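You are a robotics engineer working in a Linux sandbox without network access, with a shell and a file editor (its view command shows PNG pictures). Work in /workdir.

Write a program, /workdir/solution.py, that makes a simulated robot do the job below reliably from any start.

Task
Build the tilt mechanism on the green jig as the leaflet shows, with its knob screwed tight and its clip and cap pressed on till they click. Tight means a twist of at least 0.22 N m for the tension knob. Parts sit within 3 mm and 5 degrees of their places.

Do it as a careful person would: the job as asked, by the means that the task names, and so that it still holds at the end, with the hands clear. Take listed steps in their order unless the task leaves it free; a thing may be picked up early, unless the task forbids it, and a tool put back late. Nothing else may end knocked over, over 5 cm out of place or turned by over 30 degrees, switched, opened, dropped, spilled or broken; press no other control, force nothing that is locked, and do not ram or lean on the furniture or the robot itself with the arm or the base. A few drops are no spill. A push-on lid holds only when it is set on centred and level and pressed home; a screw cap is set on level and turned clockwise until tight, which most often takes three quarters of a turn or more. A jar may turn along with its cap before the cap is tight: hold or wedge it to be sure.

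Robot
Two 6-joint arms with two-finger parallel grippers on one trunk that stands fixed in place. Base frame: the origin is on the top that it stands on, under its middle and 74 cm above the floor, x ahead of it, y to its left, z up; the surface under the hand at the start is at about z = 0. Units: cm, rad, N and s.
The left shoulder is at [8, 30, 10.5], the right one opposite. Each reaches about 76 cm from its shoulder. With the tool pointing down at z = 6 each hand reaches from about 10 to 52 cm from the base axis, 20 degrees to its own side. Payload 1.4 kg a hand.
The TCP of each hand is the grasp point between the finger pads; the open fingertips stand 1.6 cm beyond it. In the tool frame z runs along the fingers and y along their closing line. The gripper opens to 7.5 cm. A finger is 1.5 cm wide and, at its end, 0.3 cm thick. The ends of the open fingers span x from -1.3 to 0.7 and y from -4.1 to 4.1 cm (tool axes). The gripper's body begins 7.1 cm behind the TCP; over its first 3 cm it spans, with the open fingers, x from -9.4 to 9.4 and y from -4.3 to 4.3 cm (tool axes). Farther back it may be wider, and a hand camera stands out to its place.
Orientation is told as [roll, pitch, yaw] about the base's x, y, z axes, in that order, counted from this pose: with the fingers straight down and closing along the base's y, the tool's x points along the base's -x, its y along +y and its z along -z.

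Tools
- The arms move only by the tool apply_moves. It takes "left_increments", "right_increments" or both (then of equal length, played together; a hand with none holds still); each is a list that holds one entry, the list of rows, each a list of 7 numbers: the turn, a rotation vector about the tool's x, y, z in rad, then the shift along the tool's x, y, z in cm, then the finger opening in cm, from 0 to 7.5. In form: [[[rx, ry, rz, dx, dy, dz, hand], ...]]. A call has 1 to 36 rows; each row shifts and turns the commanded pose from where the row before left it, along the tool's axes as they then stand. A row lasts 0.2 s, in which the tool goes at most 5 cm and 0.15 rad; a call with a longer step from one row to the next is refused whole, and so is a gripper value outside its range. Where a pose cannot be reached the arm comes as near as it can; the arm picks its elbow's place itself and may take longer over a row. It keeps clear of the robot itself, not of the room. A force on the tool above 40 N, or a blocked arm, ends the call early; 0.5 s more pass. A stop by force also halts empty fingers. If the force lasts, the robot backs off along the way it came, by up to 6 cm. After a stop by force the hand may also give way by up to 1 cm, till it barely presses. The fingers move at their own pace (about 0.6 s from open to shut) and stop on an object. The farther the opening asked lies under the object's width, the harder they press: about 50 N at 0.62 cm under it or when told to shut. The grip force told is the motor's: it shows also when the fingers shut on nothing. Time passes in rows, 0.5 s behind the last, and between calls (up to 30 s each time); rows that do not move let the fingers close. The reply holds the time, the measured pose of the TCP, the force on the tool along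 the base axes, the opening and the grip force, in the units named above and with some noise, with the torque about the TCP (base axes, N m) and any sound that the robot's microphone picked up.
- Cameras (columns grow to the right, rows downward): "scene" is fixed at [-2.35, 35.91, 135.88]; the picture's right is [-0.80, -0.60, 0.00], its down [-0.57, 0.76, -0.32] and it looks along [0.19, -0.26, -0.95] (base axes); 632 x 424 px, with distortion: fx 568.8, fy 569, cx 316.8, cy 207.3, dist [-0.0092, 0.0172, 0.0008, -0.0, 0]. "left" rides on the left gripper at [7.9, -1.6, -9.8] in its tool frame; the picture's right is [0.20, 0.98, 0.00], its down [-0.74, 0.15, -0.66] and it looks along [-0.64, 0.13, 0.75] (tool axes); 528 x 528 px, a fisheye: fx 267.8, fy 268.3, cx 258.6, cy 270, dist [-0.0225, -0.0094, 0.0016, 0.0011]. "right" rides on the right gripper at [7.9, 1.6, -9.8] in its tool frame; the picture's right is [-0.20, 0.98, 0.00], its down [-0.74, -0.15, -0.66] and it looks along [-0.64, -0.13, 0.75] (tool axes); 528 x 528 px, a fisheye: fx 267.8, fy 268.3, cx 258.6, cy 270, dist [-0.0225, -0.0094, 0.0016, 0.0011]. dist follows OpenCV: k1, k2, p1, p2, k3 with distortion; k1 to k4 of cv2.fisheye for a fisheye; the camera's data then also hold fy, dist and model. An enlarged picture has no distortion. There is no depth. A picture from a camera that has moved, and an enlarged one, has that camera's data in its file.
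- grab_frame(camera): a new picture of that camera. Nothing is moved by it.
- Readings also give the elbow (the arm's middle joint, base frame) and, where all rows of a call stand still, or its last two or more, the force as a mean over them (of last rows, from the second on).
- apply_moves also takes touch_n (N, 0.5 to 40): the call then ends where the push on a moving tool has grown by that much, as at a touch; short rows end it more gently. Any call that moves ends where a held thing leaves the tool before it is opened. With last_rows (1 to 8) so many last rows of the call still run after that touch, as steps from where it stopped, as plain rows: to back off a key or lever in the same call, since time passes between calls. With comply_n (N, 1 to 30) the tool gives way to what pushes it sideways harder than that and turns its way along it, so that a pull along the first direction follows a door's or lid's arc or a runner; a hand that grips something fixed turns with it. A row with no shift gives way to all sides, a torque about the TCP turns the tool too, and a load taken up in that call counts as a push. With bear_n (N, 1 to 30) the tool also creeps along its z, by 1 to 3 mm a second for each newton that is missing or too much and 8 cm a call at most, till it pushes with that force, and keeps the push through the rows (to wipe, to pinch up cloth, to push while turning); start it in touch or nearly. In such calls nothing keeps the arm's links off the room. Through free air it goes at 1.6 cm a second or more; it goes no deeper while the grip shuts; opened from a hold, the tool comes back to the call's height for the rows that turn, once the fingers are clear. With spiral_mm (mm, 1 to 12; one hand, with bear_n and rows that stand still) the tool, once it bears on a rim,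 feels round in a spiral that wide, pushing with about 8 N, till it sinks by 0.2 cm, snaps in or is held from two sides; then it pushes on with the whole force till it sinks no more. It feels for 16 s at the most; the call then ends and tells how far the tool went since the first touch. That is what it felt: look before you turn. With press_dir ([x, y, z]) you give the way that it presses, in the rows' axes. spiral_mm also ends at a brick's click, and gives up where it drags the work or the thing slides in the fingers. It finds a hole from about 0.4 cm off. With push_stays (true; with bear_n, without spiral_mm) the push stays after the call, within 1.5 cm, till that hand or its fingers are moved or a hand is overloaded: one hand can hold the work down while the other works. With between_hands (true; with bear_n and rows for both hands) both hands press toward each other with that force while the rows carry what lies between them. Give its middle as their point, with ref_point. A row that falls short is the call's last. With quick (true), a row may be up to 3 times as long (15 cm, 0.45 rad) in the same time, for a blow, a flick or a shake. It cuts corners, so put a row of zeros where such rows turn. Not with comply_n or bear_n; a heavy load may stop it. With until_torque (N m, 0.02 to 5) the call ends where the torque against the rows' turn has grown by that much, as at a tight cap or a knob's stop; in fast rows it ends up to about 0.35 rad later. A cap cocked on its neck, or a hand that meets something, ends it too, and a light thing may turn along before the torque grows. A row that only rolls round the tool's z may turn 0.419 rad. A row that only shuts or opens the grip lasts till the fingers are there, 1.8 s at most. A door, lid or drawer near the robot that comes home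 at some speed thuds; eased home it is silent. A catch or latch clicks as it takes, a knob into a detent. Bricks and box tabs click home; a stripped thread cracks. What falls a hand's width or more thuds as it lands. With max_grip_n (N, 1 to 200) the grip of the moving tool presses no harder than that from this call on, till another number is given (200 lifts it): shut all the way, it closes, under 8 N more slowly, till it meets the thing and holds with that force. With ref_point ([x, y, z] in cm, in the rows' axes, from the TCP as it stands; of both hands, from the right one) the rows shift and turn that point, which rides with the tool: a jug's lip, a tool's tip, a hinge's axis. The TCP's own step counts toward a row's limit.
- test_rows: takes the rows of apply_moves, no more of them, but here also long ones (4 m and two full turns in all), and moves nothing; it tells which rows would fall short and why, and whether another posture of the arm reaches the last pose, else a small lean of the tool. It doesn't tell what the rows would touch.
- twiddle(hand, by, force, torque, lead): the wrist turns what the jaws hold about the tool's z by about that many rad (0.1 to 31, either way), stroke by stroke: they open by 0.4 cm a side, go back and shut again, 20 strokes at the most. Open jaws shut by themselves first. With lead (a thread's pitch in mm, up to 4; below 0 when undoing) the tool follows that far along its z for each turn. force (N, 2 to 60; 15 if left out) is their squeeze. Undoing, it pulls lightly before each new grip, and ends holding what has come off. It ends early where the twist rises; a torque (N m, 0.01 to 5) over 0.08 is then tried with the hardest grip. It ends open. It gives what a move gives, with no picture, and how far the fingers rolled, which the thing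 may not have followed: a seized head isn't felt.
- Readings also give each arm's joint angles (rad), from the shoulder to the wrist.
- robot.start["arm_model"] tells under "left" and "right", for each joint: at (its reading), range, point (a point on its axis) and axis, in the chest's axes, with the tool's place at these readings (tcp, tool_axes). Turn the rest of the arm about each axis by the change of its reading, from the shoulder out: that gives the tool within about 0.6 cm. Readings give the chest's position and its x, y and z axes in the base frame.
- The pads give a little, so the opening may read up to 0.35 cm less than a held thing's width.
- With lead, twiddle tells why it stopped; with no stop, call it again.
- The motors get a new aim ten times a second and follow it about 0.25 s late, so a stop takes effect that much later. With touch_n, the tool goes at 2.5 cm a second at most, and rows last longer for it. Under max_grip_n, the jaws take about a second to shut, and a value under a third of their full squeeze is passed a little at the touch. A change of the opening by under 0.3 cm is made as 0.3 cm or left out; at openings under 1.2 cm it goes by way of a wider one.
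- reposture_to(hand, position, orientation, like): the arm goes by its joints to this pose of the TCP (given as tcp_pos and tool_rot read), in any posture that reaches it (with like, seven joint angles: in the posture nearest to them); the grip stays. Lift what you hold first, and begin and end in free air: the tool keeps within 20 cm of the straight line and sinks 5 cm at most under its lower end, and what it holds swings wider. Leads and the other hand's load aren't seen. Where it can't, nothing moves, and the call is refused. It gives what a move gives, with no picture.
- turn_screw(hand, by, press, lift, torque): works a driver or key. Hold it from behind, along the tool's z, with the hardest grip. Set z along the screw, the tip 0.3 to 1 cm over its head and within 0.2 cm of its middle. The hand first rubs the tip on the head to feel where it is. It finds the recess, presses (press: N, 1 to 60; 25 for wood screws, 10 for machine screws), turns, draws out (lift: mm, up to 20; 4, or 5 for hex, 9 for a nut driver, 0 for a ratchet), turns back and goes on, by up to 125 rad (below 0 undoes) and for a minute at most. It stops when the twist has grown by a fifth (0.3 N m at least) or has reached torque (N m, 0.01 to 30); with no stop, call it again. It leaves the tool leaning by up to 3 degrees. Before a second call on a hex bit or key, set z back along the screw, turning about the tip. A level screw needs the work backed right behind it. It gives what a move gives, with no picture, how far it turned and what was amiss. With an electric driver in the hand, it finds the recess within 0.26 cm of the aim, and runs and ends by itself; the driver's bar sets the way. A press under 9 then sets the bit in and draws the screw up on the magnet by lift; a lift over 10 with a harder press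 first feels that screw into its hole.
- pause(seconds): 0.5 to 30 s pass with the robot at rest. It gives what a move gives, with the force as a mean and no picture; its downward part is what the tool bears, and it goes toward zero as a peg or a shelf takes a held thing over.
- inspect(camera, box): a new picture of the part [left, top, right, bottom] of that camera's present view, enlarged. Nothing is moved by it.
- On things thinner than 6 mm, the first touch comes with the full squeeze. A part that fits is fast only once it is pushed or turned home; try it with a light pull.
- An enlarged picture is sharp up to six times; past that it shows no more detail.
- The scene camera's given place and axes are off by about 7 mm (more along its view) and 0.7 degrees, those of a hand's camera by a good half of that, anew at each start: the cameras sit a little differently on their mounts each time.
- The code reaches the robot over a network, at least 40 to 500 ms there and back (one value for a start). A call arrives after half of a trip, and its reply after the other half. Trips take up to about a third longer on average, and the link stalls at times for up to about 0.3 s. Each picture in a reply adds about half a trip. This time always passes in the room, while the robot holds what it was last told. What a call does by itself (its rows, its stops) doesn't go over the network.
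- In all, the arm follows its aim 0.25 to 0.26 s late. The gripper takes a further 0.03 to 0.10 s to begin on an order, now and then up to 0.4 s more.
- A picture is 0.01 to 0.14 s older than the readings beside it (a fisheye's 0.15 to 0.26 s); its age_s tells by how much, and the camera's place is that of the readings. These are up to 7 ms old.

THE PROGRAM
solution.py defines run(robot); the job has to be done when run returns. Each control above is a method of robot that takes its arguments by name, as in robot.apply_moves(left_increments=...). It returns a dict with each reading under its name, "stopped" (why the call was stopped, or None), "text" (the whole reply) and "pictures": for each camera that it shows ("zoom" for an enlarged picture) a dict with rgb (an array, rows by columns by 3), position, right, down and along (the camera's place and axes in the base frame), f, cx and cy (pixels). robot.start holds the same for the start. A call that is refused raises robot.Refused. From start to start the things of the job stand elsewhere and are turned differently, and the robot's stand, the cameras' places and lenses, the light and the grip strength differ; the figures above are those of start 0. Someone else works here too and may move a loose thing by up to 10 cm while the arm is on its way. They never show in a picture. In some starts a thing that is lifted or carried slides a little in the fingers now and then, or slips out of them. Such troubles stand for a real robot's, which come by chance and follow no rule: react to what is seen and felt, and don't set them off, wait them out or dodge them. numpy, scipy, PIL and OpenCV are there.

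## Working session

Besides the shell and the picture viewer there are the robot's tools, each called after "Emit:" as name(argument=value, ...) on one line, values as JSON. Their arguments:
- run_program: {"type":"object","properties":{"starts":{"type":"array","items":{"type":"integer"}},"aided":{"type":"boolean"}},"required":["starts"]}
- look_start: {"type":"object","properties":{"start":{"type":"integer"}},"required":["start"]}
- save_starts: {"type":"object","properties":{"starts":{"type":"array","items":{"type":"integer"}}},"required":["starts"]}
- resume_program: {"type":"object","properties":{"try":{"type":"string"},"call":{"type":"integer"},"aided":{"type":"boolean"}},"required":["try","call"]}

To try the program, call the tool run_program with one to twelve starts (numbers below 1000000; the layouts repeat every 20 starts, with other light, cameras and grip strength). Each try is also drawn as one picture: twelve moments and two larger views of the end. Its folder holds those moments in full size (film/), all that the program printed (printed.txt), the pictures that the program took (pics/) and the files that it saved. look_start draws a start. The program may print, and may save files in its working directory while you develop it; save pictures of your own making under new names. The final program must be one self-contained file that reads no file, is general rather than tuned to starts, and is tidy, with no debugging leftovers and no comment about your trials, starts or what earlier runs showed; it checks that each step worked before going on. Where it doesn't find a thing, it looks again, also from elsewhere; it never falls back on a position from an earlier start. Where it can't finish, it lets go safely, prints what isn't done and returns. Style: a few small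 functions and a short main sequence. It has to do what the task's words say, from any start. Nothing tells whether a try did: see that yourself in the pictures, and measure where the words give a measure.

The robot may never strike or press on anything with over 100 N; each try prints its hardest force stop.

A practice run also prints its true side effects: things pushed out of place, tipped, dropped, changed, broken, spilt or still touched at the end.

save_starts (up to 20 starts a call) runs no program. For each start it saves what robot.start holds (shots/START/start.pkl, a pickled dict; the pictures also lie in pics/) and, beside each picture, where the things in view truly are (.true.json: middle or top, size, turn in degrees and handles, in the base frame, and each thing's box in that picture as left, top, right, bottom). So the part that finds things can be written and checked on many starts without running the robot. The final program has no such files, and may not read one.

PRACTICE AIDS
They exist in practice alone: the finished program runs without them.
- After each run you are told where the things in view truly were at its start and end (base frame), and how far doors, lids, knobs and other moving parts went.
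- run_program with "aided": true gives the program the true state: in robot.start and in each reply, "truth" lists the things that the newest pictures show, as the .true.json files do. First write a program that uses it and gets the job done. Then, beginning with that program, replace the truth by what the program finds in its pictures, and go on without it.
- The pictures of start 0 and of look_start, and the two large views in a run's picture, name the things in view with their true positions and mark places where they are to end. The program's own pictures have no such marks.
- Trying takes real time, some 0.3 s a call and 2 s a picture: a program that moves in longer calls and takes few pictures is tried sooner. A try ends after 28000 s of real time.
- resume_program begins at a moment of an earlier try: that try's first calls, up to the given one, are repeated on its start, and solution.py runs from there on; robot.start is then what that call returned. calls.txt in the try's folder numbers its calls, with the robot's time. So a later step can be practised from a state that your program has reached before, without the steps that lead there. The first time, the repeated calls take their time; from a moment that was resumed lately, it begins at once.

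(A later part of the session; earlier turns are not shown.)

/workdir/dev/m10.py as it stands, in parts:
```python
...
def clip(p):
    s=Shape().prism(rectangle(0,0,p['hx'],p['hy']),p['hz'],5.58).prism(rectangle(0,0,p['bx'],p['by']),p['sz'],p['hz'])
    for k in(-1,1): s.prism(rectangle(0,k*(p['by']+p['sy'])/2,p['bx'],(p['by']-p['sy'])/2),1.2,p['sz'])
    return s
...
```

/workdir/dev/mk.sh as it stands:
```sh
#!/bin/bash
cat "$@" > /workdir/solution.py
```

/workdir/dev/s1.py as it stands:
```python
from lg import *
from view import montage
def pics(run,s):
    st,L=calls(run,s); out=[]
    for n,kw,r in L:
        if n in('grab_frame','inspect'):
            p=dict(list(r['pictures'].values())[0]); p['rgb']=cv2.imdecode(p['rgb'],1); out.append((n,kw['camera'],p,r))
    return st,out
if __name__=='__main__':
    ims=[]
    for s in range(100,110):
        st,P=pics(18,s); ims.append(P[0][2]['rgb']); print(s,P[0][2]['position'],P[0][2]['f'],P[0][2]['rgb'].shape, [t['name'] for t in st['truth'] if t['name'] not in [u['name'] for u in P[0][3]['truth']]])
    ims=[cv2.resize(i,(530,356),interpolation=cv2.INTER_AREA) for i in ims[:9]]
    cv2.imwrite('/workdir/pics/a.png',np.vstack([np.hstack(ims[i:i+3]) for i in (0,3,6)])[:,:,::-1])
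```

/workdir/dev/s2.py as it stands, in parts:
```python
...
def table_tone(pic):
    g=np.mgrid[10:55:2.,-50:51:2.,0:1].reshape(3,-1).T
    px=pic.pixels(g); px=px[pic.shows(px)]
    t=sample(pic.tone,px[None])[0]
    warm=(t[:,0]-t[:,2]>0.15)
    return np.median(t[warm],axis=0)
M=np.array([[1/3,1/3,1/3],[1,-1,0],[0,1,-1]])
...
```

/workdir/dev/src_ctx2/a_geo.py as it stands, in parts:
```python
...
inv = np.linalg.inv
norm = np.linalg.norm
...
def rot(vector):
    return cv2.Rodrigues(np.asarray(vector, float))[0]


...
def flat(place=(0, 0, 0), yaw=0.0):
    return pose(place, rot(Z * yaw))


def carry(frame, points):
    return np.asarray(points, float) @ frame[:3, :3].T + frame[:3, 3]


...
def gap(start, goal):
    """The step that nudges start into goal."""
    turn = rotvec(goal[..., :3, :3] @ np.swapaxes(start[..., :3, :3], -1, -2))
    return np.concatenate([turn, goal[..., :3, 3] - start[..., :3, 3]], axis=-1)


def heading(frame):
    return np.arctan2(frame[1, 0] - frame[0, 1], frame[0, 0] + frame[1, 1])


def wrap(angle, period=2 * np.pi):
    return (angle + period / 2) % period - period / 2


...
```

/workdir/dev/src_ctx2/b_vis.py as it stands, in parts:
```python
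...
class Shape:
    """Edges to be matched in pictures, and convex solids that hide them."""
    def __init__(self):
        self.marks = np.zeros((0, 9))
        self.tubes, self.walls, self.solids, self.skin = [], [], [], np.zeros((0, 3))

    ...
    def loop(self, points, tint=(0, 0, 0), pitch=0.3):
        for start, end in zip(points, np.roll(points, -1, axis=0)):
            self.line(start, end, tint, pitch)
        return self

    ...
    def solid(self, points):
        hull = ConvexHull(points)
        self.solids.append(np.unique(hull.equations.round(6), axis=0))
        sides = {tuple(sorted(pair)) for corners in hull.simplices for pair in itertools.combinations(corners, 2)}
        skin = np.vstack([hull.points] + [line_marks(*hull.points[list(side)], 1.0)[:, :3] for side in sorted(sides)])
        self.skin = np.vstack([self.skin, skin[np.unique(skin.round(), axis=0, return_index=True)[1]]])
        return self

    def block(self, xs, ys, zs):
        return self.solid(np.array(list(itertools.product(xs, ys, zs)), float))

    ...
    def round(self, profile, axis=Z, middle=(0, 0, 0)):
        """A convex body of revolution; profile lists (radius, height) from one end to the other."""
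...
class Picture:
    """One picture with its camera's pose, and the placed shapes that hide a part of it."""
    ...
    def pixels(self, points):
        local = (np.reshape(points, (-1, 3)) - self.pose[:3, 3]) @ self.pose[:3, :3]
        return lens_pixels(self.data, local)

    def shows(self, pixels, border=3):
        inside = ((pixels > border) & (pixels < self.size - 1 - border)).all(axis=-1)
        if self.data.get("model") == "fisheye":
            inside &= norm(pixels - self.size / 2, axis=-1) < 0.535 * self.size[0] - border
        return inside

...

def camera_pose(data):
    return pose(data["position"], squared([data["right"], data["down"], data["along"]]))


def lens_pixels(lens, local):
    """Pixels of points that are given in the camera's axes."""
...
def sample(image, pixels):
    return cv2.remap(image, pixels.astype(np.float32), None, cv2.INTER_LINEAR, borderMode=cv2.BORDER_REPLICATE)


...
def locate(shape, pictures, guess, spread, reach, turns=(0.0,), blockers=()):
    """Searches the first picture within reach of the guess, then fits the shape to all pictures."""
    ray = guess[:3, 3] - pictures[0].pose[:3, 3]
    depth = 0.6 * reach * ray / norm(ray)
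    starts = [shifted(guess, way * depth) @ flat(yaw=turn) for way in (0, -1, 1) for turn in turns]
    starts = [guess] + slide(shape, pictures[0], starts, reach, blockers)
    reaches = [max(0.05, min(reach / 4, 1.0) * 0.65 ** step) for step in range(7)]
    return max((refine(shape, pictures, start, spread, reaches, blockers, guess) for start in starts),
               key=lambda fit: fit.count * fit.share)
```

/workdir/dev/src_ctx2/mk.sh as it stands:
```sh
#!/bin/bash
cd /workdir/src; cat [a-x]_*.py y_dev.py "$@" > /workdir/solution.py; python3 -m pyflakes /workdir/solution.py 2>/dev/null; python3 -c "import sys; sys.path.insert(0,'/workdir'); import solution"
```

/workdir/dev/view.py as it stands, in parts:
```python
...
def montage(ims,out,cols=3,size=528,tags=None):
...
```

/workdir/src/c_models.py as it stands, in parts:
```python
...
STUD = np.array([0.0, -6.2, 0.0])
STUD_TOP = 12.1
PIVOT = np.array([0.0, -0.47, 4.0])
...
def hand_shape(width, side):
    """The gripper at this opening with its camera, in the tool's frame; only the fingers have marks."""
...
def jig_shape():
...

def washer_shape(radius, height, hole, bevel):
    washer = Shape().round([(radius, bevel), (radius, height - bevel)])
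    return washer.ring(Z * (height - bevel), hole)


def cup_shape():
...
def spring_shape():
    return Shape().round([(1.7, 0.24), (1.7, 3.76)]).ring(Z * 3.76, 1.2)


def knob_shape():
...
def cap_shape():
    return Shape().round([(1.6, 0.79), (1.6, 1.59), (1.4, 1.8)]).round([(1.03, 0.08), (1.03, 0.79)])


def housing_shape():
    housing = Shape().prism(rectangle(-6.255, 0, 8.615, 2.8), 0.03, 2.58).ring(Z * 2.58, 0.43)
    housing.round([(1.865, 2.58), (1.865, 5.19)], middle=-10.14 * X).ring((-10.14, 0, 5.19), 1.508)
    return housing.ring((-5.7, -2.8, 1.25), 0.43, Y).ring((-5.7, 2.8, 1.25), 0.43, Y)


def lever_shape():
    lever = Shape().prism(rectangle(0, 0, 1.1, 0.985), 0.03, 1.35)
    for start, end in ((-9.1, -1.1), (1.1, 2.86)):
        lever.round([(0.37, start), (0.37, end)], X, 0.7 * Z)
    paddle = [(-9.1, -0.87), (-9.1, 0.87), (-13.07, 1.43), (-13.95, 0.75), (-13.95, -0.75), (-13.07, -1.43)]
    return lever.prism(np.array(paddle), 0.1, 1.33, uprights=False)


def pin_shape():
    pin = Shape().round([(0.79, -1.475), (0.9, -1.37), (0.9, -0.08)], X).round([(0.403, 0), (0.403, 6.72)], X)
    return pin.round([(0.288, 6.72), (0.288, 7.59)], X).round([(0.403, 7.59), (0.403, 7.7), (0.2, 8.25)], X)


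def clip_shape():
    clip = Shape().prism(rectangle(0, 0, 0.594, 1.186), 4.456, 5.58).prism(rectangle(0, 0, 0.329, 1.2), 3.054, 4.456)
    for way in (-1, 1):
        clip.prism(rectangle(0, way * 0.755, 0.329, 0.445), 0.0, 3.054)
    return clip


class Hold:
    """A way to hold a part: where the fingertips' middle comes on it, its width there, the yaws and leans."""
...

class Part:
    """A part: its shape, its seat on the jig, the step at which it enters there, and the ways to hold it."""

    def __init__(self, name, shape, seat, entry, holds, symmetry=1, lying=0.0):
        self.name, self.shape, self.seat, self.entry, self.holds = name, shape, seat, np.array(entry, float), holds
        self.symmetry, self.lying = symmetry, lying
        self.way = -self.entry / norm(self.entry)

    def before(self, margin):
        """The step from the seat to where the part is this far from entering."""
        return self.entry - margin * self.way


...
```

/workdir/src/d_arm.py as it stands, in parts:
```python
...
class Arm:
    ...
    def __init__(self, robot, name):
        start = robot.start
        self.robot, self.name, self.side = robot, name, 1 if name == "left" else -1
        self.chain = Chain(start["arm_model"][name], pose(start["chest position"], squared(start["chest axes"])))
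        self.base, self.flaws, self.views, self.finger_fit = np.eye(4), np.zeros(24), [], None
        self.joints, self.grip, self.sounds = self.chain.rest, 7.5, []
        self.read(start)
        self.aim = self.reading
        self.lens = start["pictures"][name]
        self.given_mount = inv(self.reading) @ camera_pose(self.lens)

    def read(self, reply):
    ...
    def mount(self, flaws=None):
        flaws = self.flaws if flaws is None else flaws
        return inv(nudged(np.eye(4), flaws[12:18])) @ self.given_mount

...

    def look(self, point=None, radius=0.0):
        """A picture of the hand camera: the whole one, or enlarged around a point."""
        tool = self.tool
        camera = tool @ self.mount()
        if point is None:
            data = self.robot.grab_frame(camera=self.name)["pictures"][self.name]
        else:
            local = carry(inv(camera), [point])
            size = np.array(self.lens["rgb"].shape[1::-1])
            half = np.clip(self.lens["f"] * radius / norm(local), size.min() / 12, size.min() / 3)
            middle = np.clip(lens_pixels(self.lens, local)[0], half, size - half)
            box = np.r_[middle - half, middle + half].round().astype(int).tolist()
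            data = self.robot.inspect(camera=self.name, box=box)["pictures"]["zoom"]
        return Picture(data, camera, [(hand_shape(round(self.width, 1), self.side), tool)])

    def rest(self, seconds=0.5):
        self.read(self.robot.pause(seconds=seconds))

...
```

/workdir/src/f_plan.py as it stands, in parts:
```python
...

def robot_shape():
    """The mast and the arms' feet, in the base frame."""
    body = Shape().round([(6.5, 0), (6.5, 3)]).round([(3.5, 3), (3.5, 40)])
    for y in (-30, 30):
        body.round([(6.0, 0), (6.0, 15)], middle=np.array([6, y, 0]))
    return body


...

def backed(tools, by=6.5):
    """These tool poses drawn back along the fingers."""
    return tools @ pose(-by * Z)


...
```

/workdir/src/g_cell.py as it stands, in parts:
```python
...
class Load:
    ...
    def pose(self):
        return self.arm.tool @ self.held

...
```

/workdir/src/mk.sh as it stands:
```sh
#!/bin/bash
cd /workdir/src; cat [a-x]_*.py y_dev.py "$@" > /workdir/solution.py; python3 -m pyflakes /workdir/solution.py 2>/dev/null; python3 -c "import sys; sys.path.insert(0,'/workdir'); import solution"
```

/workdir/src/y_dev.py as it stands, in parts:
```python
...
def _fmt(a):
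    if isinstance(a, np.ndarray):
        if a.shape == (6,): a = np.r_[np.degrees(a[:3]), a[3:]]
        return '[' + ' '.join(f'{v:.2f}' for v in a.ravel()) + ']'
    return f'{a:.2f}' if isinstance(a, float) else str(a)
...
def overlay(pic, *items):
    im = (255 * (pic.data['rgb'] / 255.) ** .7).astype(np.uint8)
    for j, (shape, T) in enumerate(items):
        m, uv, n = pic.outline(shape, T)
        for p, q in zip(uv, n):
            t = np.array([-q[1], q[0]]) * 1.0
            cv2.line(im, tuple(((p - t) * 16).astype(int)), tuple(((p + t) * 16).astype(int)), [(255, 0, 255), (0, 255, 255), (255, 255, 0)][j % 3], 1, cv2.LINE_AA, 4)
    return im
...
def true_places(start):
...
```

View /workdir/pics/a.png

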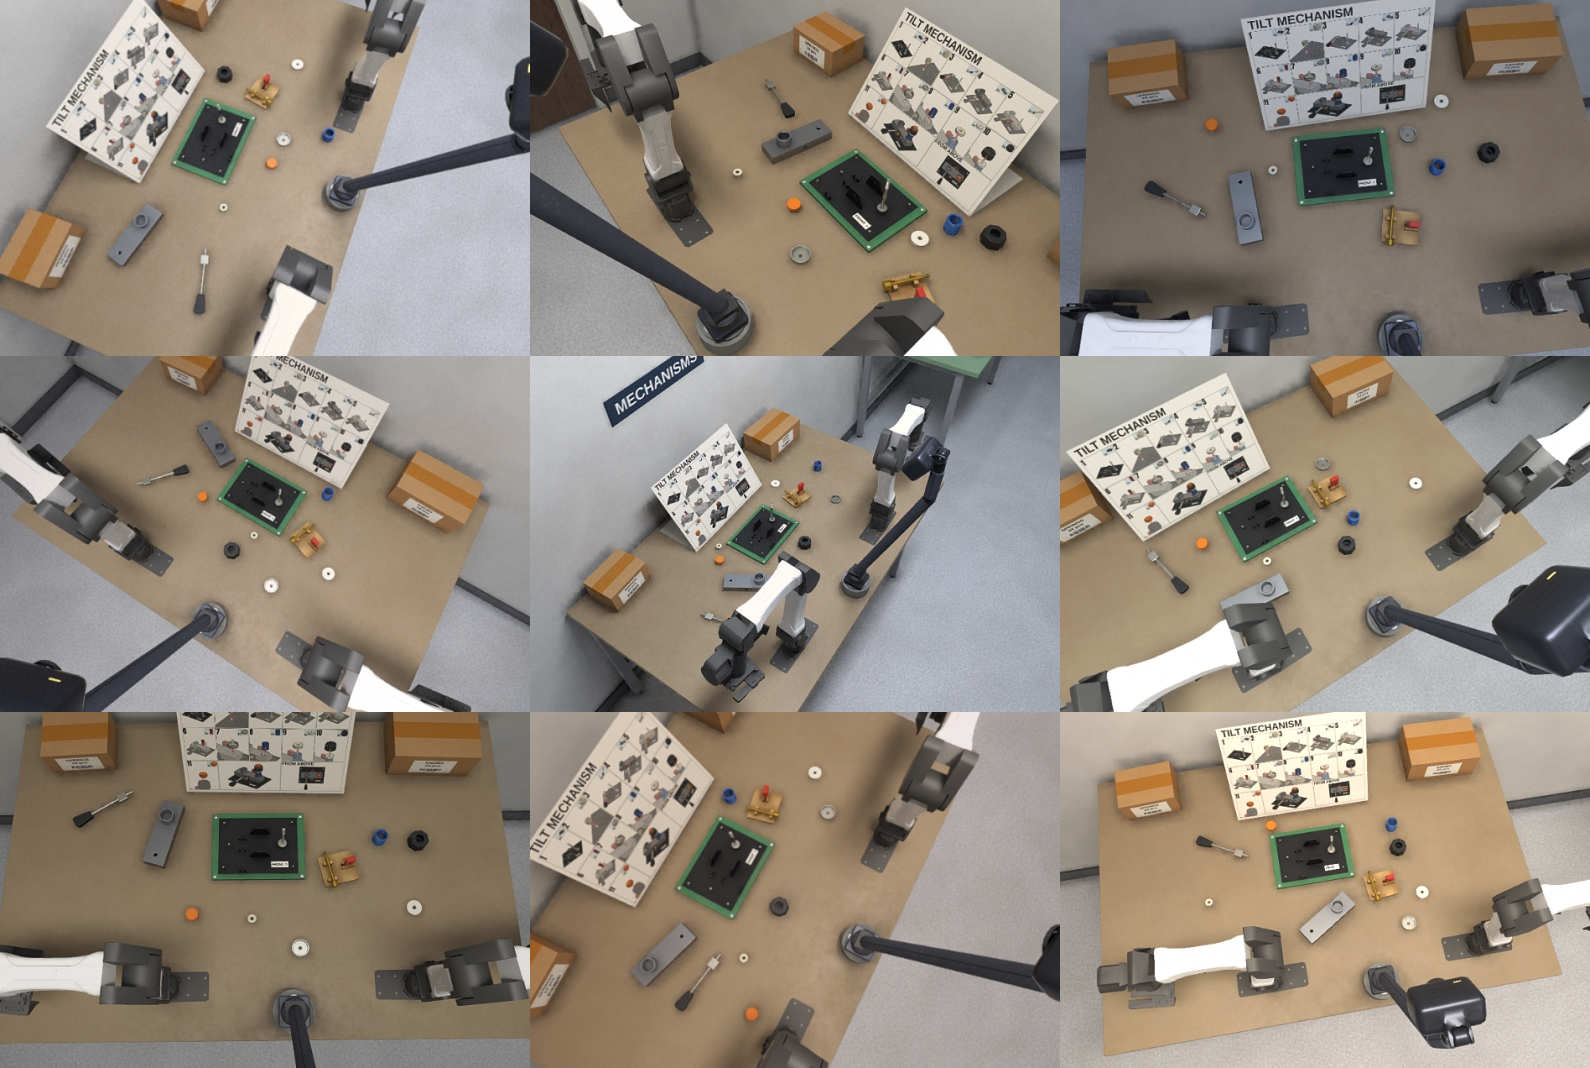

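```bash
cd /workdir; rm -rf dev/src_ctx3; cp -r src dev/src_ctx3; cd dev; cat > l1.py <<'EOF'
from s2 import *
ims=[]
for s in (100,101,104,106):
    st,P=pics(18,s); pic=Picture(P[0][2],camera_pose(P[0][2]))
    t=[x for x in st['truth'] if 'leaflet' in x['name']][0]; print(t)
    T=flat([*t['centre'][:2],0],np.radians(t['yaw']+90))
    sh=Shape().loop(np.array([(-9.6,-21,0),(-9.6,21,0),(3.5,21,26.5),(3.5,-21,26.5)]))
    sh.loop(np.array([(9.6,-21,0),(9.6,21,0)]))
    im=overlay(pic,(sh,T)); ims.append(im)
    f=(pic.tone-table_tone(pic))@M.T
    print('sheet',np.median(sample(f.astype(np.float32),pic.pixels(carry(T,[(-8.8,y,1.6) for y in range(-20,20)]))[None])[0],axis=0))
    j=[x for x in st['truth'] if 'mounting' in x['name']][0]['centre']
    print('green',np.median(sample(f.astype(np.float32),pic.pixels([(j[0]+x,j[1]+y,.95) for x in range(-7,8) for y in(-11.1,11.1)])[None])[0],axis=0))
    for b in st['truth']:
        if 'box' in b['name']:
            px=pic.pixels([(b['centre'][0]+x,b['centre'][1]+y,b['size'][2]) for x in (-5,5) for y in range(-7,8)]); px=px[pic.shows(px)]
            if len(px): print('box',np.median(sample(f.astype(np.float32),px[None])[0],axis=0))
montage(ims,'/workdir/pics/a.png',2,760)
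EOF
python3 l1.py
```

```text
{'name': 'tilt mechanism leaflet', 'centre': [65.0, -2.6, 13.3], 'size': [42.0, 19.3, 26.5], 'yaw': -92.0, 'tilt': 0, 'foot_top_z': [0.0, 26.5]}
sheet [ 0.35 -0.09 -0.12]
green [-0.32 -0.22  0.02]
box [-0.09  0.1   0.15]
{'name': 'tilt mechanism leaflet', 'centre': [66.7, 10.1, 13.3], 'size': [42.0, 19.3, 26.5], 'yaw': -91.0, 'tilt': 0, 'foot_top_z': [0.0, 26.5]}
sheet [ 0.39 -0.1  -0.13]
green [-0.53 -0.45  0.07]
box [-0.04  0.09  0.09]
{'name': 'tilt mechanism leaflet', 'centre': [66.8, -2.0, 13.3], 'size': [42.0, 19.3, 26.5], 'yaw': -90.0, 'tilt': 0, 'foot_top_z': [0.0, 26.5]}
sheet [ 0.24 -0.09 -0.13]
green [-0.21 -0.35  0.08]
box [-0.12  0.02  0.01]
box [-0.07  0.06  0.08]
{'name': 'tilt mechanism leaflet', 'centre': [66.2, 5.8, 13.3], 'size': [42.0, 19.3, 26.5], 'yaw': -91.0, 'tilt': 0, 'foot_top_z': [0.0, 26.5]}
sheet [ 0.38 -0.1  -0.13]
green [-0.24 -0.52  0.11]
box [-0.04  0.1   0.15]
box [-0.06  0.11  0.14]
```

View /workdir/pics/a.png

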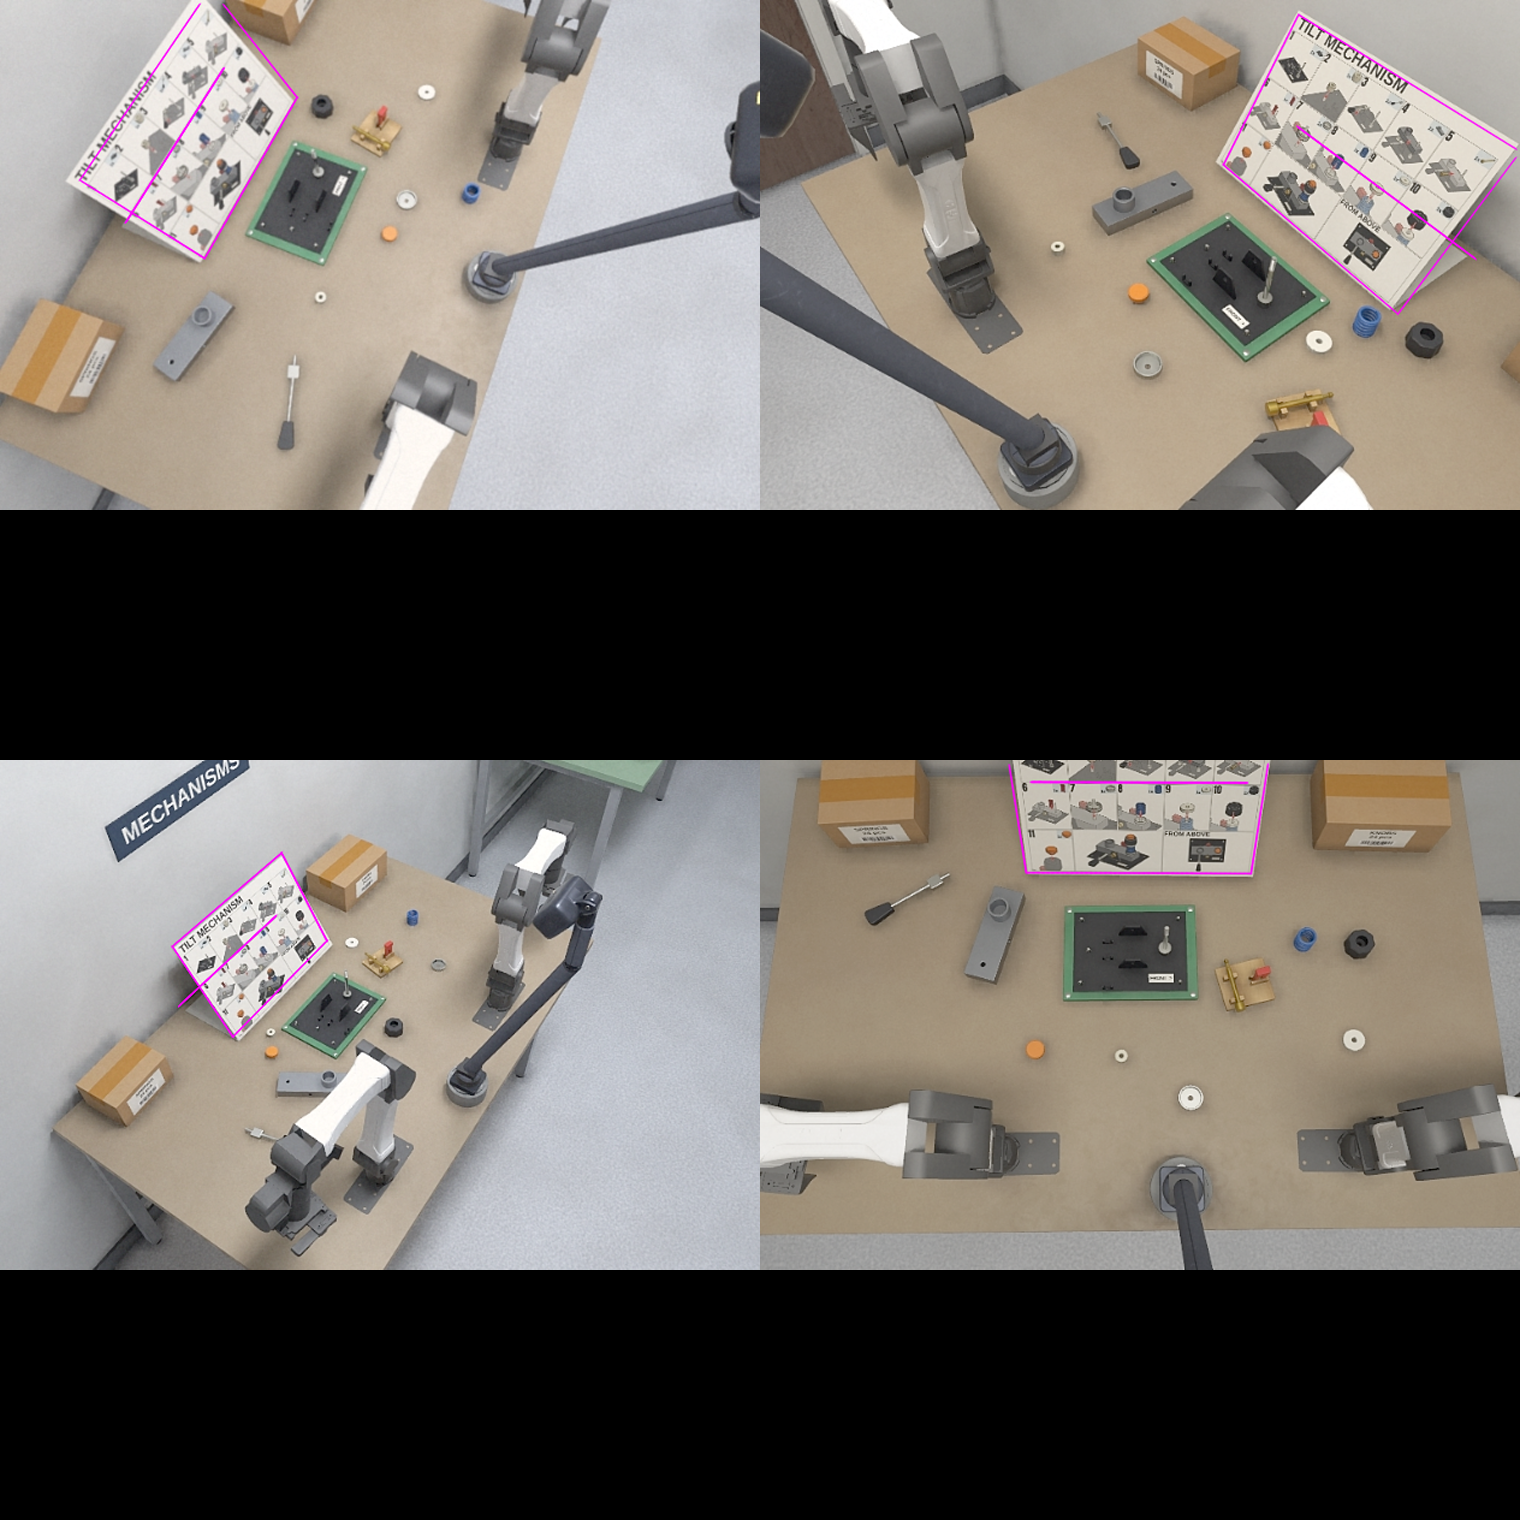

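```bash
cd /workdir/src; python3 - <<'EOF'
import re
s=open('b_vis.py').read()
s=s.replace("self.tubes, self.walls, self.solids, self.skin = [], [], [], np.zeros((0, 3))","self.tubes, self.walls, self.solids, self.hulls, self.skin = [], [], [], [], np.zeros((0, 3))")
s=s.replace("""        self.solids.append(np.unique(hull.equations.round(6), axis=0))
""","""        self.solids.append(np.unique(hull.equations.round(6), axis=0))
        self.hulls.append(hull.points)
""")
s=s.replace('''def camera_pose(data):''','''def shoot(robot, name, camera, point, radius, blockers=()):
    """A new picture of the camera that stands at this pose: the whole one, or enlarged around a point."""
    if point is None:
        return Picture(robot.grab_frame(camera=name)["pictures"][name], camera, blockers)
    lens, local = robot.start["pictures"][name], carry(inv(camera), [point])
    size = np.array(lens["rgb"].shape[1::-1])
    half = np.clip(lens["f"] * radius / norm(local), size.min() / 12, size.min() / 3)
    middle = np.clip(lens_pixels(lens, local)[0], half, size - half)
    box = np.r_[middle - half, middle + half].round().astype(int).tolist()
    return Picture(robot.inspect(camera=name, box=box)["pictures"]["zoom"], camera, blockers)


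def camera_pose(data):''')
open('b_vis.py','w').write(s)

s=open('d_arm.py').read()
a=s.index('    def look(self'); b=s.index('    def rest(self')
s=s[:a]+'''    def look(self, point=None, radius=0.0):
        tool = self.tool
        hand = (hand_shape(round(self.width, 1), self.side), tool)
        return shoot(self.robot, self.name, tool @ self.mount(), point, radius, [hand])

'''+s[b:]
s=s.replace('''        self.lens = start["pictures"][name]
        self.given_mount = inv(self.reading) @ camera_pose(self.lens)''','''        self.given_mount = inv(self.reading) @ camera_pose(start["pictures"][name])''')
open('d_arm.py','w').write(s)

s=open('c_models.py').read()
a=s.index('class Part:')
s=s[:a]+'''class Thing:
    """Something to be found: its shape, its height where it lies about, and its colour beside the table's.

    The colour is (brightness, red over green, green over blue, spread of the brightness), as logarithms.
    It is looked for on the patch, which is the whole shape if none is given.
    """

    def __init__(self, name, shape, colour, symmetry=1, lying=0.0, patch=None):
        self.name, self.shape, self.colour, self.symmetry, self.lying = name, shape, np.array(colour), symmetry, lying
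        self.patch = patch or shape
        self.middle = (self.patch.skin.min(axis=0) + self.patch.skin.max(axis=0)) / 2
        self.size = norm(self.patch.skin - self.middle, axis=1).max()


class Part(Thing):
    """A thing to be built in: its seat on the jig, the step at which it enters there, and the ways to hold it."""

    def __init__(self, name, shape, colour, seat, entry, holds, symmetry=1, lying=0.0):
        super().__init__(name, shape, colour, symmetry, lying)
        self.seat, self.entry, self.holds = seat, np.array(entry, float), holds
        self.way = -self.entry / norm(self.entry)

    def before(self, margin):
        """The step from the seat to where the part is this far from entering."""
        return self.entry - margin * self.way


def on_stud(name, shape, colour, height, hold, symmetry, yaw=0.0):
    return Part(name, shape, colour, flat(STUD + height * Z, yaw), (STUD_TOP - height) * Z, [hold], symmetry)


ROUND = 24
BOTH_WAYS = (0.0, np.pi)
JIG = Thing("green jig", jig_shape(), (-0.3, -0.38, 0.07, 0.5), patch=jig_rim())
LEAFLET = Thing("leaflet", leaflet_shape(), (0.3, -0.1, -0.13, 0.4), patch=Shape().block((-9.6, -7.6), (-21, 21), (0.5, 3)))
STOP = Part("rubber stop", washer_shape(1.1, 1.5, 0.4, 0.1), (0.37, -0.08, -0.08, 0.35), flat((0, 7.4, 1.3)), 1.1 * Z,
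            [Hold(0.45 * Z, 2.2)], ROUND)
LEVER = Part("height lever", lever_shape(), (-0.3, -0.11, -0.18, 1.0), flat((0, 4.02, 1.3)), 1.35 * Z,
             [Hold(0.35 * Z, 1.97, BOTH_WAYS, (0.15, 0.25, 0.35, 0.45, 0.55))])
HOUSING = on_stud("rocker housing", housing_shape(), (-0.1, -0.13, -0.2, 0.5), 2.8,
                  Hold((-10.14, 0, 3.0), 3.73, np.arange(2, 11) * np.pi / 12), 1, -np.pi / 2)
PIN = Part("pivot pin", pin_shape(), (-0.2, 0.08, 0.45, 0.6), flat(PIVOT - 3.3 * X), -8.25 * X,
           [Hold((-1.0, 0, -0.55), 1.8, (0.0,), (0.45, 0.55))], lying=2.6)
CLIP = Part("pin clip", clip_shape(), (-0.25, 0.7, -0.05, 0.6), flat(PIVOT * Y + (3.85, 0, 1.3)), 4.0 * Z,
            [Hold(4.6 * Z, 2.37, BOTH_WAYS), Hold(4.6 * Z, 1.19, (-np.pi / 2, np.pi / 2), cost=0.5)], 2, lying=1.0)
CUP = on_stud("spring cup", cup_shape(), (0.2, -0.11, -0.15, 0.6), 5.38, Hold(0.35 * Z, 4.2), ROUND)
SPRING = on_stud("tension spring", spring_shape(), (-0.3, -0.36, -0.52, 0.6), 5.68, Hold(1.4 * Z, 3.4), ROUND)
DISC = on_stud("thrust disc", washer_shape(1.9, 0.9, 0.43, 0.08), (0.5, -0.1, -0.13, 0.35), 9.68, Hold(0.3 * Z, 3.8), ROUND)
KNOB = on_stud("tension knob", knob_shape(), (-0.75, -0.11, -0.19, 0.45), 10.58,
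               Hold(0.6 * Z, 4.99, np.arange(8) * np.pi / 4), 8)
CAP = Part("knob cap", cap_shape(), (-0.1, 0.38, 0.5, 0.5), flat(STUD + 12.8 * Z), 0.8 * Z, [Hold(1.0 * Z, 3.2)], ROUND)
PARTS = [STOP, LEVER, HOUSING, PIN, CLIP, CUP, SPRING, DISC, KNOB, CAP]


'''
s=s.replace('''def washer_shape(''','''def jig_rim():
    rim = Shape()
    for way in (-1, 1):
        rim.block((way * 7.6, way * 9), (-12, 12), (0.5, 1)).block((-9, 9), (way * 10.2, way * 12), (0.5, 1))
    return rim


def leaflet_shape():
    sheet = np.array([(-9.6, -21, 0.3), (-9.6, 21, 0.3), (3.5, 21, 26.5), (3.5, -21, 26.5)])
    return Shape().loop(sheet, pitch=1.0).solid(np.vstack([sheet, [(9.6, -21, 0), (9.6, 21, 0)]]))


def rest_shape():
    """The wooden rest of the pin and the clip, in the pin's frame."""
    return Shape().block((-0.5, 7.5), (-6.9, 2.1), (-2.6, -1.6)).block((1.0, 7.0), (-0.8, 0.8), (-1.6, 0.1))


def robot_shape():
    """The mast and the arms' feet, in the base frame."""
    body = Shape().round([(6.5, 0), (6.5, 3)]).round([(3.5, 3), (3.5, 40)])
    for y in (-30, 30):
        body.round([(6.0, 0), (6.0, 15)], middle=np.array([6, y, 0])).block((2, 10), (y / 2, y), (0, 0.6))
    return body


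def washer_shape(''')
open('c_models.py','w').write(s)
s=open('f_plan.py').read()
a=s.index('def robot_shape'); b=s.index('def backed')
s=s[:a]+s[b:]
open('f_plan.py','w').write(s)
s=open('g_cell.py').read()
s=re.sub(r'\bJIG\b','JIG.shape',s)
open('g_cell.py','w').write(s)
EOF
cat > e_find.py <<'EOF'
# ---------------------------------------------------------------- searching the table

CELLS = 3
CORNER = np.array([6.0, -68.0])
CHART = np.dstack([*np.mgrid[0:68 * CELLS, 0:136 * CELLS] / CELLS + CORNER[:, None, None], np.zeros((68 * CELLS, 136 * CELLS))])
HUES = np.array([[1 / 3, 1 / 3, 1 / 3], [1, -1, 0], [0, 1, -1]], np.float32)
LOOSE = np.r_[[0.01] * 2, 0.3, [3.0] * 2, 0.15]


def paint(canvas, outlines):
    """Fills the convex hulls of these lists of (row, column) points."""
    for points in outlines:
        hull = cv2.convexHull(np.clip(16 * points[:, ::-1], -1e6, 1e6).astype(np.int32))
        cv2.fillConvexPoly(canvas, hull, 1, shift=4)
    return canvas


def chart(picture, base, height, known):
    """The table as a map at this height: its colours beside the table's own, and where nothing known is in the way."""
    points, eye = carry(base, CHART + height * Z), picture.pose[:3, 3]
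    pixels = picture.pixels(points).reshape(*CHART.shape[:2], 2)
    seen = picture.shows(pixels) & ((points - eye) @ picture.pose[:3, 2] > 0)
    corners = [carry(inv(base) @ place, hull) for shape, place in known + picture.blockers for hull in shape.hulls]
    eye = carry(inv(base), eye)
    shadows = [eye + (hull - eye) * (eye[2] - height) / np.maximum(eye[2] - hull[:, 2:], 0.5) for hull in corners]
    covered = paint(np.zeros(seen.shape, np.uint8), [(shadow[:, :2] - CORNER) * CELLS for shadow in shadows])
    seen &= cv2.dilate(covered, np.ones((3, 3))) == 0
    colours = sample(picture.tone, pixels) @ HUES.T
    warmth = colours[..., 1] + colours[..., 2]
    table = seen & (warmth > 0.15)
    return colours - (np.median(colours[table], axis=0) if table.any() else 0), seen


def likeness(colours, colour):
    """How much each of these colours is like that one, from 0 to 1."""
    spread = np.r_[colour[3], [0.42 * norm(colour[1:3])] * 2]
    return np.exp(-(((colours - colour[:3]) / spread) ** 2).sum(axis=-1) / 2).astype(np.float32)


def guesses(thing, picture, base, known, count=3):
    """The likeliest poses of a thing by its colour and its footprint, as (score, pose), best first."""
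    colours, seen = chart(picture, base, thing.lying + thing.middle[2], known)
    like, seen = likeness(colours, thing.colour) * seen, seen.astype(np.float32)
    half = int((thing.size + 1.5) * CELLS)
    yaws = np.arange(48) * np.pi / 24 if thing.symmetry == 1 else [0.0]
    scores = []
    for yaw in yaws:
        inside = paint(np.zeros((2 * half + 1,) * 2, np.float32),
                       [((hull - thing.middle) @ rot(-Z * yaw))[:, :2] * CELLS + half for hull in thing.patch.hulls])
        around = cv2.dilate(inside, np.ones((9, 9))) - cv2.dilate(inside, np.ones((3, 3)))
        means = [cv2.filter2D(like, -1, area) / np.maximum(cv2.filter2D(seen, -1, area), 0.6 * area.sum())
                 for area in (inside, around)]
        scores.append(means[0] - means[1])
    best, which, found = np.max(scores, axis=0), np.argmax(scores, axis=0), []
    while len(found) < count and best.max() > max([0.1] + [0.5 * score for score, _ in found]):
        cell = np.unravel_index(np.argmax(best), best.shape)
        frame = flat(CHART[cell] + thing.lying * Z, yaws[which[cell]]) @ pose(-thing.middle * (1, 1, 0))
        found.append((best[cell], base @ frame))
        best[norm(CHART - CHART[cell], axis=2) < 1.5 + thing.size / 2] = 0
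    return found


def examine(thing, picture, guess, known, spread=LOOSE):
    """Fits a thing near a guess that may have it the wrong way round."""
    flip = pose(thing.middle) @ flat(yaw=np.pi) @ pose(-thing.middle)
    starts = (guess, guess @ flip) if thing.symmetry == 1 else (guess,)
    turns = {1: (0, -0.08, 0.08), 2: np.arange(12) * np.pi / 12, 8: (0, -0.26, 0.26), ROUND: (0,)}[thing.symmetry]
    spread = spread * np.r_[1, 1, thing.symmetry ** 2, 1, 1, 1]
    return max((locate(thing.shape, [picture], start, spread, 2.5, turns, known) for start in starts), key=merit)


def merit(fit):
    return fit.count * fit.share


def cartons(picture, base, known):
    """Large patches of cardboard, as upright shapes in the base frame."""
    colours, seen = chart(picture, base, 0.0, known)
    brown = (seen & (colours[..., 1] + colours[..., 2] > 0.12)).astype(np.uint8)
    count, labels, sizes, _ = cv2.connectedComponentsWithStats(cv2.morphologyEx(brown, cv2.MORPH_OPEN, np.ones((5, 5))))
    boxes = Shape()
    for label in range(1, count):
        points = CHART[labels == label]
        if sizes[label, cv2.CC_STAT_AREA] > 50 * CELLS ** 2 and points[:, 0].max() > CHART[-3, 0, 0]:
            outline = points[ConvexHull(points[:, :2]).vertices]
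            boxes.solid(np.vstack([outline, outline + 10 * Z]))
    return boxes


EOF
sed -i '/^LOOSE = /d' g_cell.py; sed -i 's/key=lambda fit: fit.count \* fit.share)/key=merit)/' b_vis.py
./mk.sh; cd ../dev; cat > f1.py <<'EOF'
from s1 import *
import collections
def truth(st):
    jig,pl=true_places(st); pl={k:jig@v for k,v in pl.items()}; pl[JIG]=jig
    t=[x for x in st['truth'] if 'leaflet' in x['name']][0]; pl[LEAFLET]=flat([*t['centre'][:2],0],np.radians(t['yaw']+90))
    return pl
if __name__=='__main__':
  res=collections.defaultdict(list)
  for s in range(100,110):
    st,P=pics(18,s); pl=truth(st); pic=Picture(P[0][2],camera_pose(P[0][2])); known=[(robot_shape(),np.eye(4))]
    t0=time.time()
    for th in [JIG,LEAFLET]+PARTS:
        if th not in pl: continue
        G=guesses(th,pic,np.eye(4),known,4)
        d=[norm(carry(g,th.middle)-carry(pl[th],th.middle)) for _,g in G]
        res[th.name].append(' '.join(f'{"*" if e<3 else ""}{100*sc:.0f}'+(f'/{np.degrees(wrap(heading(g)-heading(pl[th]))):.0f}' if e<3 and th.symmetry==1 else '') for (sc,g),e in zip(G,d)))
        if th in(JIG,LEAFLET): known.append((th.shape,pl[th]))
    b=cartons(pic,np.eye(4),known); print(s,round(time.time()-t0,1),[(h[:,:2].min(0).round(),h[:,:2].max(0).round()) for h in b.hulls],[x['centre'][:2] for x in st['truth'] if 'box' in x['name']])
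  for k,v in res.items(): print(f'{k:15s}',' | '.join(v))
EOF
python3 f1.py
```

```text
100 3.9 [(array([ 62., -46.]), array([ 74., -35.])), (array([63., 37.]), array([74., 57.]))] [[69.9, 45.0], [68.9, -48.0]]
101 3.9 [(array([63., 48.]), array([74., 68.]))] [[68.9, -38.0], [69.9, 55.0]]
102 3.8 [(array([ 60., -57.]), array([ 74., -28.])), (array([64., 46.]), array([74., 68.]))] [[68.9, -38.0], [69.9, 55.0]]
103 3.7 [(array([ 60., -52.]), array([ 74., -26.])), (array([63., 47.]), array([74., 68.]))] [[68.9, -38.0], [69.9, 55.0]]
104 3.7 [(array([ 58., -68.]), array([ 74., -36.])), (array([61., 33.]), array([74., 54.]))] [[69.9, 45.0], [68.9, -48.0]]
105 3.9 [(array([ 60., -49.]), array([ 74., -21.])), (array([64., 53.]), array([74., 66.]))] [[68.9, -33.0], [69.9, 60.0]]
106 3.8 [(array([ 60., -54.]), array([ 74., -27.])), (array([63., 46.]), array([74., 68.]))] [[68.9, -38.0], [69.9, 55.0]]
107 3.9 [(array([66., 37.]), array([74., 50.]))] [[69.9, 45.0], [68.9, -48.0]]
108 4.0 [(array([ 64., -49.]), array([ 74., -22.])), (array([67., 52.]), array([74., 68.]))] [[68.9, -33.0], [69.9, 60.0]]
109 3.9 [(array([ 61., -38.]), array([ 74., -21.])), (array([64., 53.]), array([74., 68.]))] [[68.9, -33.0], [69.9, 60.0]]
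green jig       *69/0 | *58/0 | *70/0 | *66/0 | *67/0 | *67/0 | *66/0 | *73/0 | *71/0 | *71/0
leaflet         *49/2 39 32 32 | *52/1 38 37 34 | 42 42 41 41 | *54/0 44 39 36 | 51 35 35 33 | *42/4 37 37 33 | *55/1 42 40 34 | *55/0 41 35 34 | *56/0 41 37 37 | *48/2 44 42 40
rubber stop     *68 62 62 60 | *74 45 43 41 | *70 60 57 57 | *73 52 51 45 | *74 57 51 50 | *75 51 46 41 | *68 52 48 48 | *72 49 47 37 | *66 49 45 44 | *74 54 48 47
height lever    67 56 *49/3 46 | 51 *49/-3 44 43 | 65 *50/3 45 42 | *56/1 47 45 42 | 48 47 45 44 | *57/-1 53 52 43 | *60/-2 47 47 44 | *60/2 51 50 50 | *53/-1 46 45 41 | *57/-0 51 50 48
rocker housing  *83/-3 47 42 42 | *73/178 48 41 41 | *78/0 63 48 43 | *78/-3 54 45 43 | *65/-2 48 40 38 | *56/-4 40 40 39 | *83/1 62 61 49 | *85/-178 47 46 46 | *70/-3 41 37 | *79/177 44 43 42
pivot pin       *54/3 36 | *62/1 34 *32/-180 | *59/-3 34 32 | *60/-1 35 | *50/-2 31 29 26 | *55/1 33 32 | *57/1 30 29 | *56/2 *30/-178 | *57/2 29 *29/2 | *58/-2 31
pin clip        *65 | *53 | *64 | *61 | *61 | *64 | *66 | 64 | *68 | *66
spring cup      *70 58 54 53 | *74 65 47 44 | *74 65 57 52 | *65 59 58 56 | 60 58 57 54 | 73 *67 62 58 | *67 63 57 56 | *78 72 55 49 | *77 67 58 57 | *69 65 53 48
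tension spring  *55 | *61 *42 | *70 | *74 | *61 42 | *74 | *74 | *72 | *73 | *66
thrust disc     *74 72 65 61 | *82 | *81 48 48 47 | 80 *79 56 55 | *76 59 54 52 | *79 51 50 49 | *79 76 50 47 | *83 60 44 | 75 *55 53 51 | *80 77 51 48
tension knob    *68 53 47 | *67 52 45 42 | *76 71 52 | *70 54 50 48 | *68 53 47 44 | *75 58 51 45 | *74 56 43 43 | *67 49 37 | *73 51 43 43 | *71 53 50
knob cap        *54 48 33 32 | *75 | *77 45 40 | *76 47 | *74 41 | *78 45 | *74 49 43 | *71 | *78 | *56 38 37 35
```

```bash
cd /workdir/src; python3 - <<'EOF'
s=open('e_find.py').read()
s=s.replace("scores.append(means[0] - means[1])","scores.append(means[0] - 2 * means[1])")
open('e_find.py','w').write(s)
s=open('c_models.py').read()
import re
s=re.sub(r'LEAFLET = .*\n','LEAFLET = leaflet_shape()\n',s)
open('c_models.py','w').write(s)
EOF
./mk.sh; cd ../dev; python3 - <<'EOF'
s=open('f1.py').read()
s=s.replace("for th in [JIG,LEAFLET]+PARTS:","""lf=locate(LEAFLET,[pic],pl[JIG]@pose((24,0,0)),[0.01,0.01,0.1,15,15,0.5],16,np.arange(-3,4)*0.04); print('leaflet',lf.share,lf.count,S._fmt(gap(pl[LEAFLET],lf.pose))); known.append((LEAFLET,lf.pose))
    for th in [JIG]+PARTS:""").replace("if th in(JIG,LEAFLET)","if th is JIG").replace('f\'{"*" if e<3 else ""}{100*sc:.0f}\'','f\'{"*" if e<3 else "~" if e<5 else ""}{100*sc:.0f}\'').replace("print(s,round","0 and print(s,round")
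open('f1.py','w').write(s)
EOF
python3 f1.py
```

```text
leaflet 0.6695379246470412 91.72669567664465 [0.05 0.05 -0.00 0.26 1.28 -0.13]
leaflet 0.6193157953030907 87.94284293303888 [0.20 0.10 -1.30 -0.52 0.74 0.07]
leaflet 0.6934464333011664 96.38905422886214 [-0.01 0.19 -0.57 -0.72 -0.11 0.14]
leaflet 0.7068739858686284 87.65237424770991 [-0.05 0.12 -1.77 -0.76 0.38 -0.00]
leaflet 0.7538807996386934 107.05107354869446 [-0.25 0.18 1.04 -1.29 0.43 0.06]
leaflet 0.599128621494826 85.0762642522653 [-0.08 0.04 -0.62 -0.58 2.22 0.13]
leaflet 0.7674418604651163 66.0 [0.12 0.03 -0.49 -0.60 -0.54 -0.09]
leaflet 0.8043406953321612 107.7816531745096 [-0.07 0.12 0.35 1.61 0.34 -0.02]
leaflet 0.834726274310843 118.5311309521397 [-0.10 0.14 -0.90 1.30 0.25 0.13]
leaflet 0.7818704134229344 111.02559870605668 [0.17 0.30 -0.67 0.76 1.23 0.20]
green jig       *62/0 | *53/0 | *64/0 | *58/0 | *56/0 | *60/0 | *60/0 | *67/0 | *64/0 | *65/0
rubber stop     *60 48 48 46 | *71 | *65 40 39 38 | *63 | *70 46 37 37 | *70 | *58 34 30 29 | *65 33 | *63 | *68 41
height lever    46 *40/3 36 31 | *42/-3 29 29 21 | 49 *43/3 39 34 | *49/1 27 | 36 33 30 29 | *51/-1 27 27 | *54/-2 | *53/2 36 36 35 | *47/-1 26 25 25 | *51/-0 40 29 28
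rocker housing  *77/-3 | *61/178 33 | *68/0 41 | *72/-3 37 | *50/6 31 | 33 30 *29/-4 24 | *75/1 38 | *78/-178 | *60/-3 | *71/177
pivot pin       *30/3 17 | *47/1 | *44/-3 | *43/-1 | *23/-2 | *32/1 | *37/1 | *33/2 | *35/2 | *40/-2
pin clip        *55 | *46 | *57 | *51 | *44 | *52 | *58 | ~55 | *59 | *58
spring cup      *59 51 43 42 | *65 59 | *68 60 38 37 | *50 48 44 42 | 54 41 *41 40 | 67 *61 41 37 | 56 *55 42 42 | *70 65 42 38 | *66 59 44 42 | 59 *55 41 34
tension spring  *44 | *39 | *61 | *62 | *39 | *63 | *63 | *60 | *59 | *53
thrust disc     *71 67 38 38 | *80 | *79 | *73 71 46 46 | *73 38 38 | *77 40 | *76 69 41 39 | *80 57 | 70 *51 43 42 | *77 70 42
tension knob    *66 44 33 | *60 48 | *73 68 49 | *67 48 | *61 36 33 | *72 53 48 | *71 54 | *64 47 | *70 48 | *67 51 39
knob cap        *49 | *69 | *70 | *69 | *67 | *72 | *69 | *65 | *69 | *51
```

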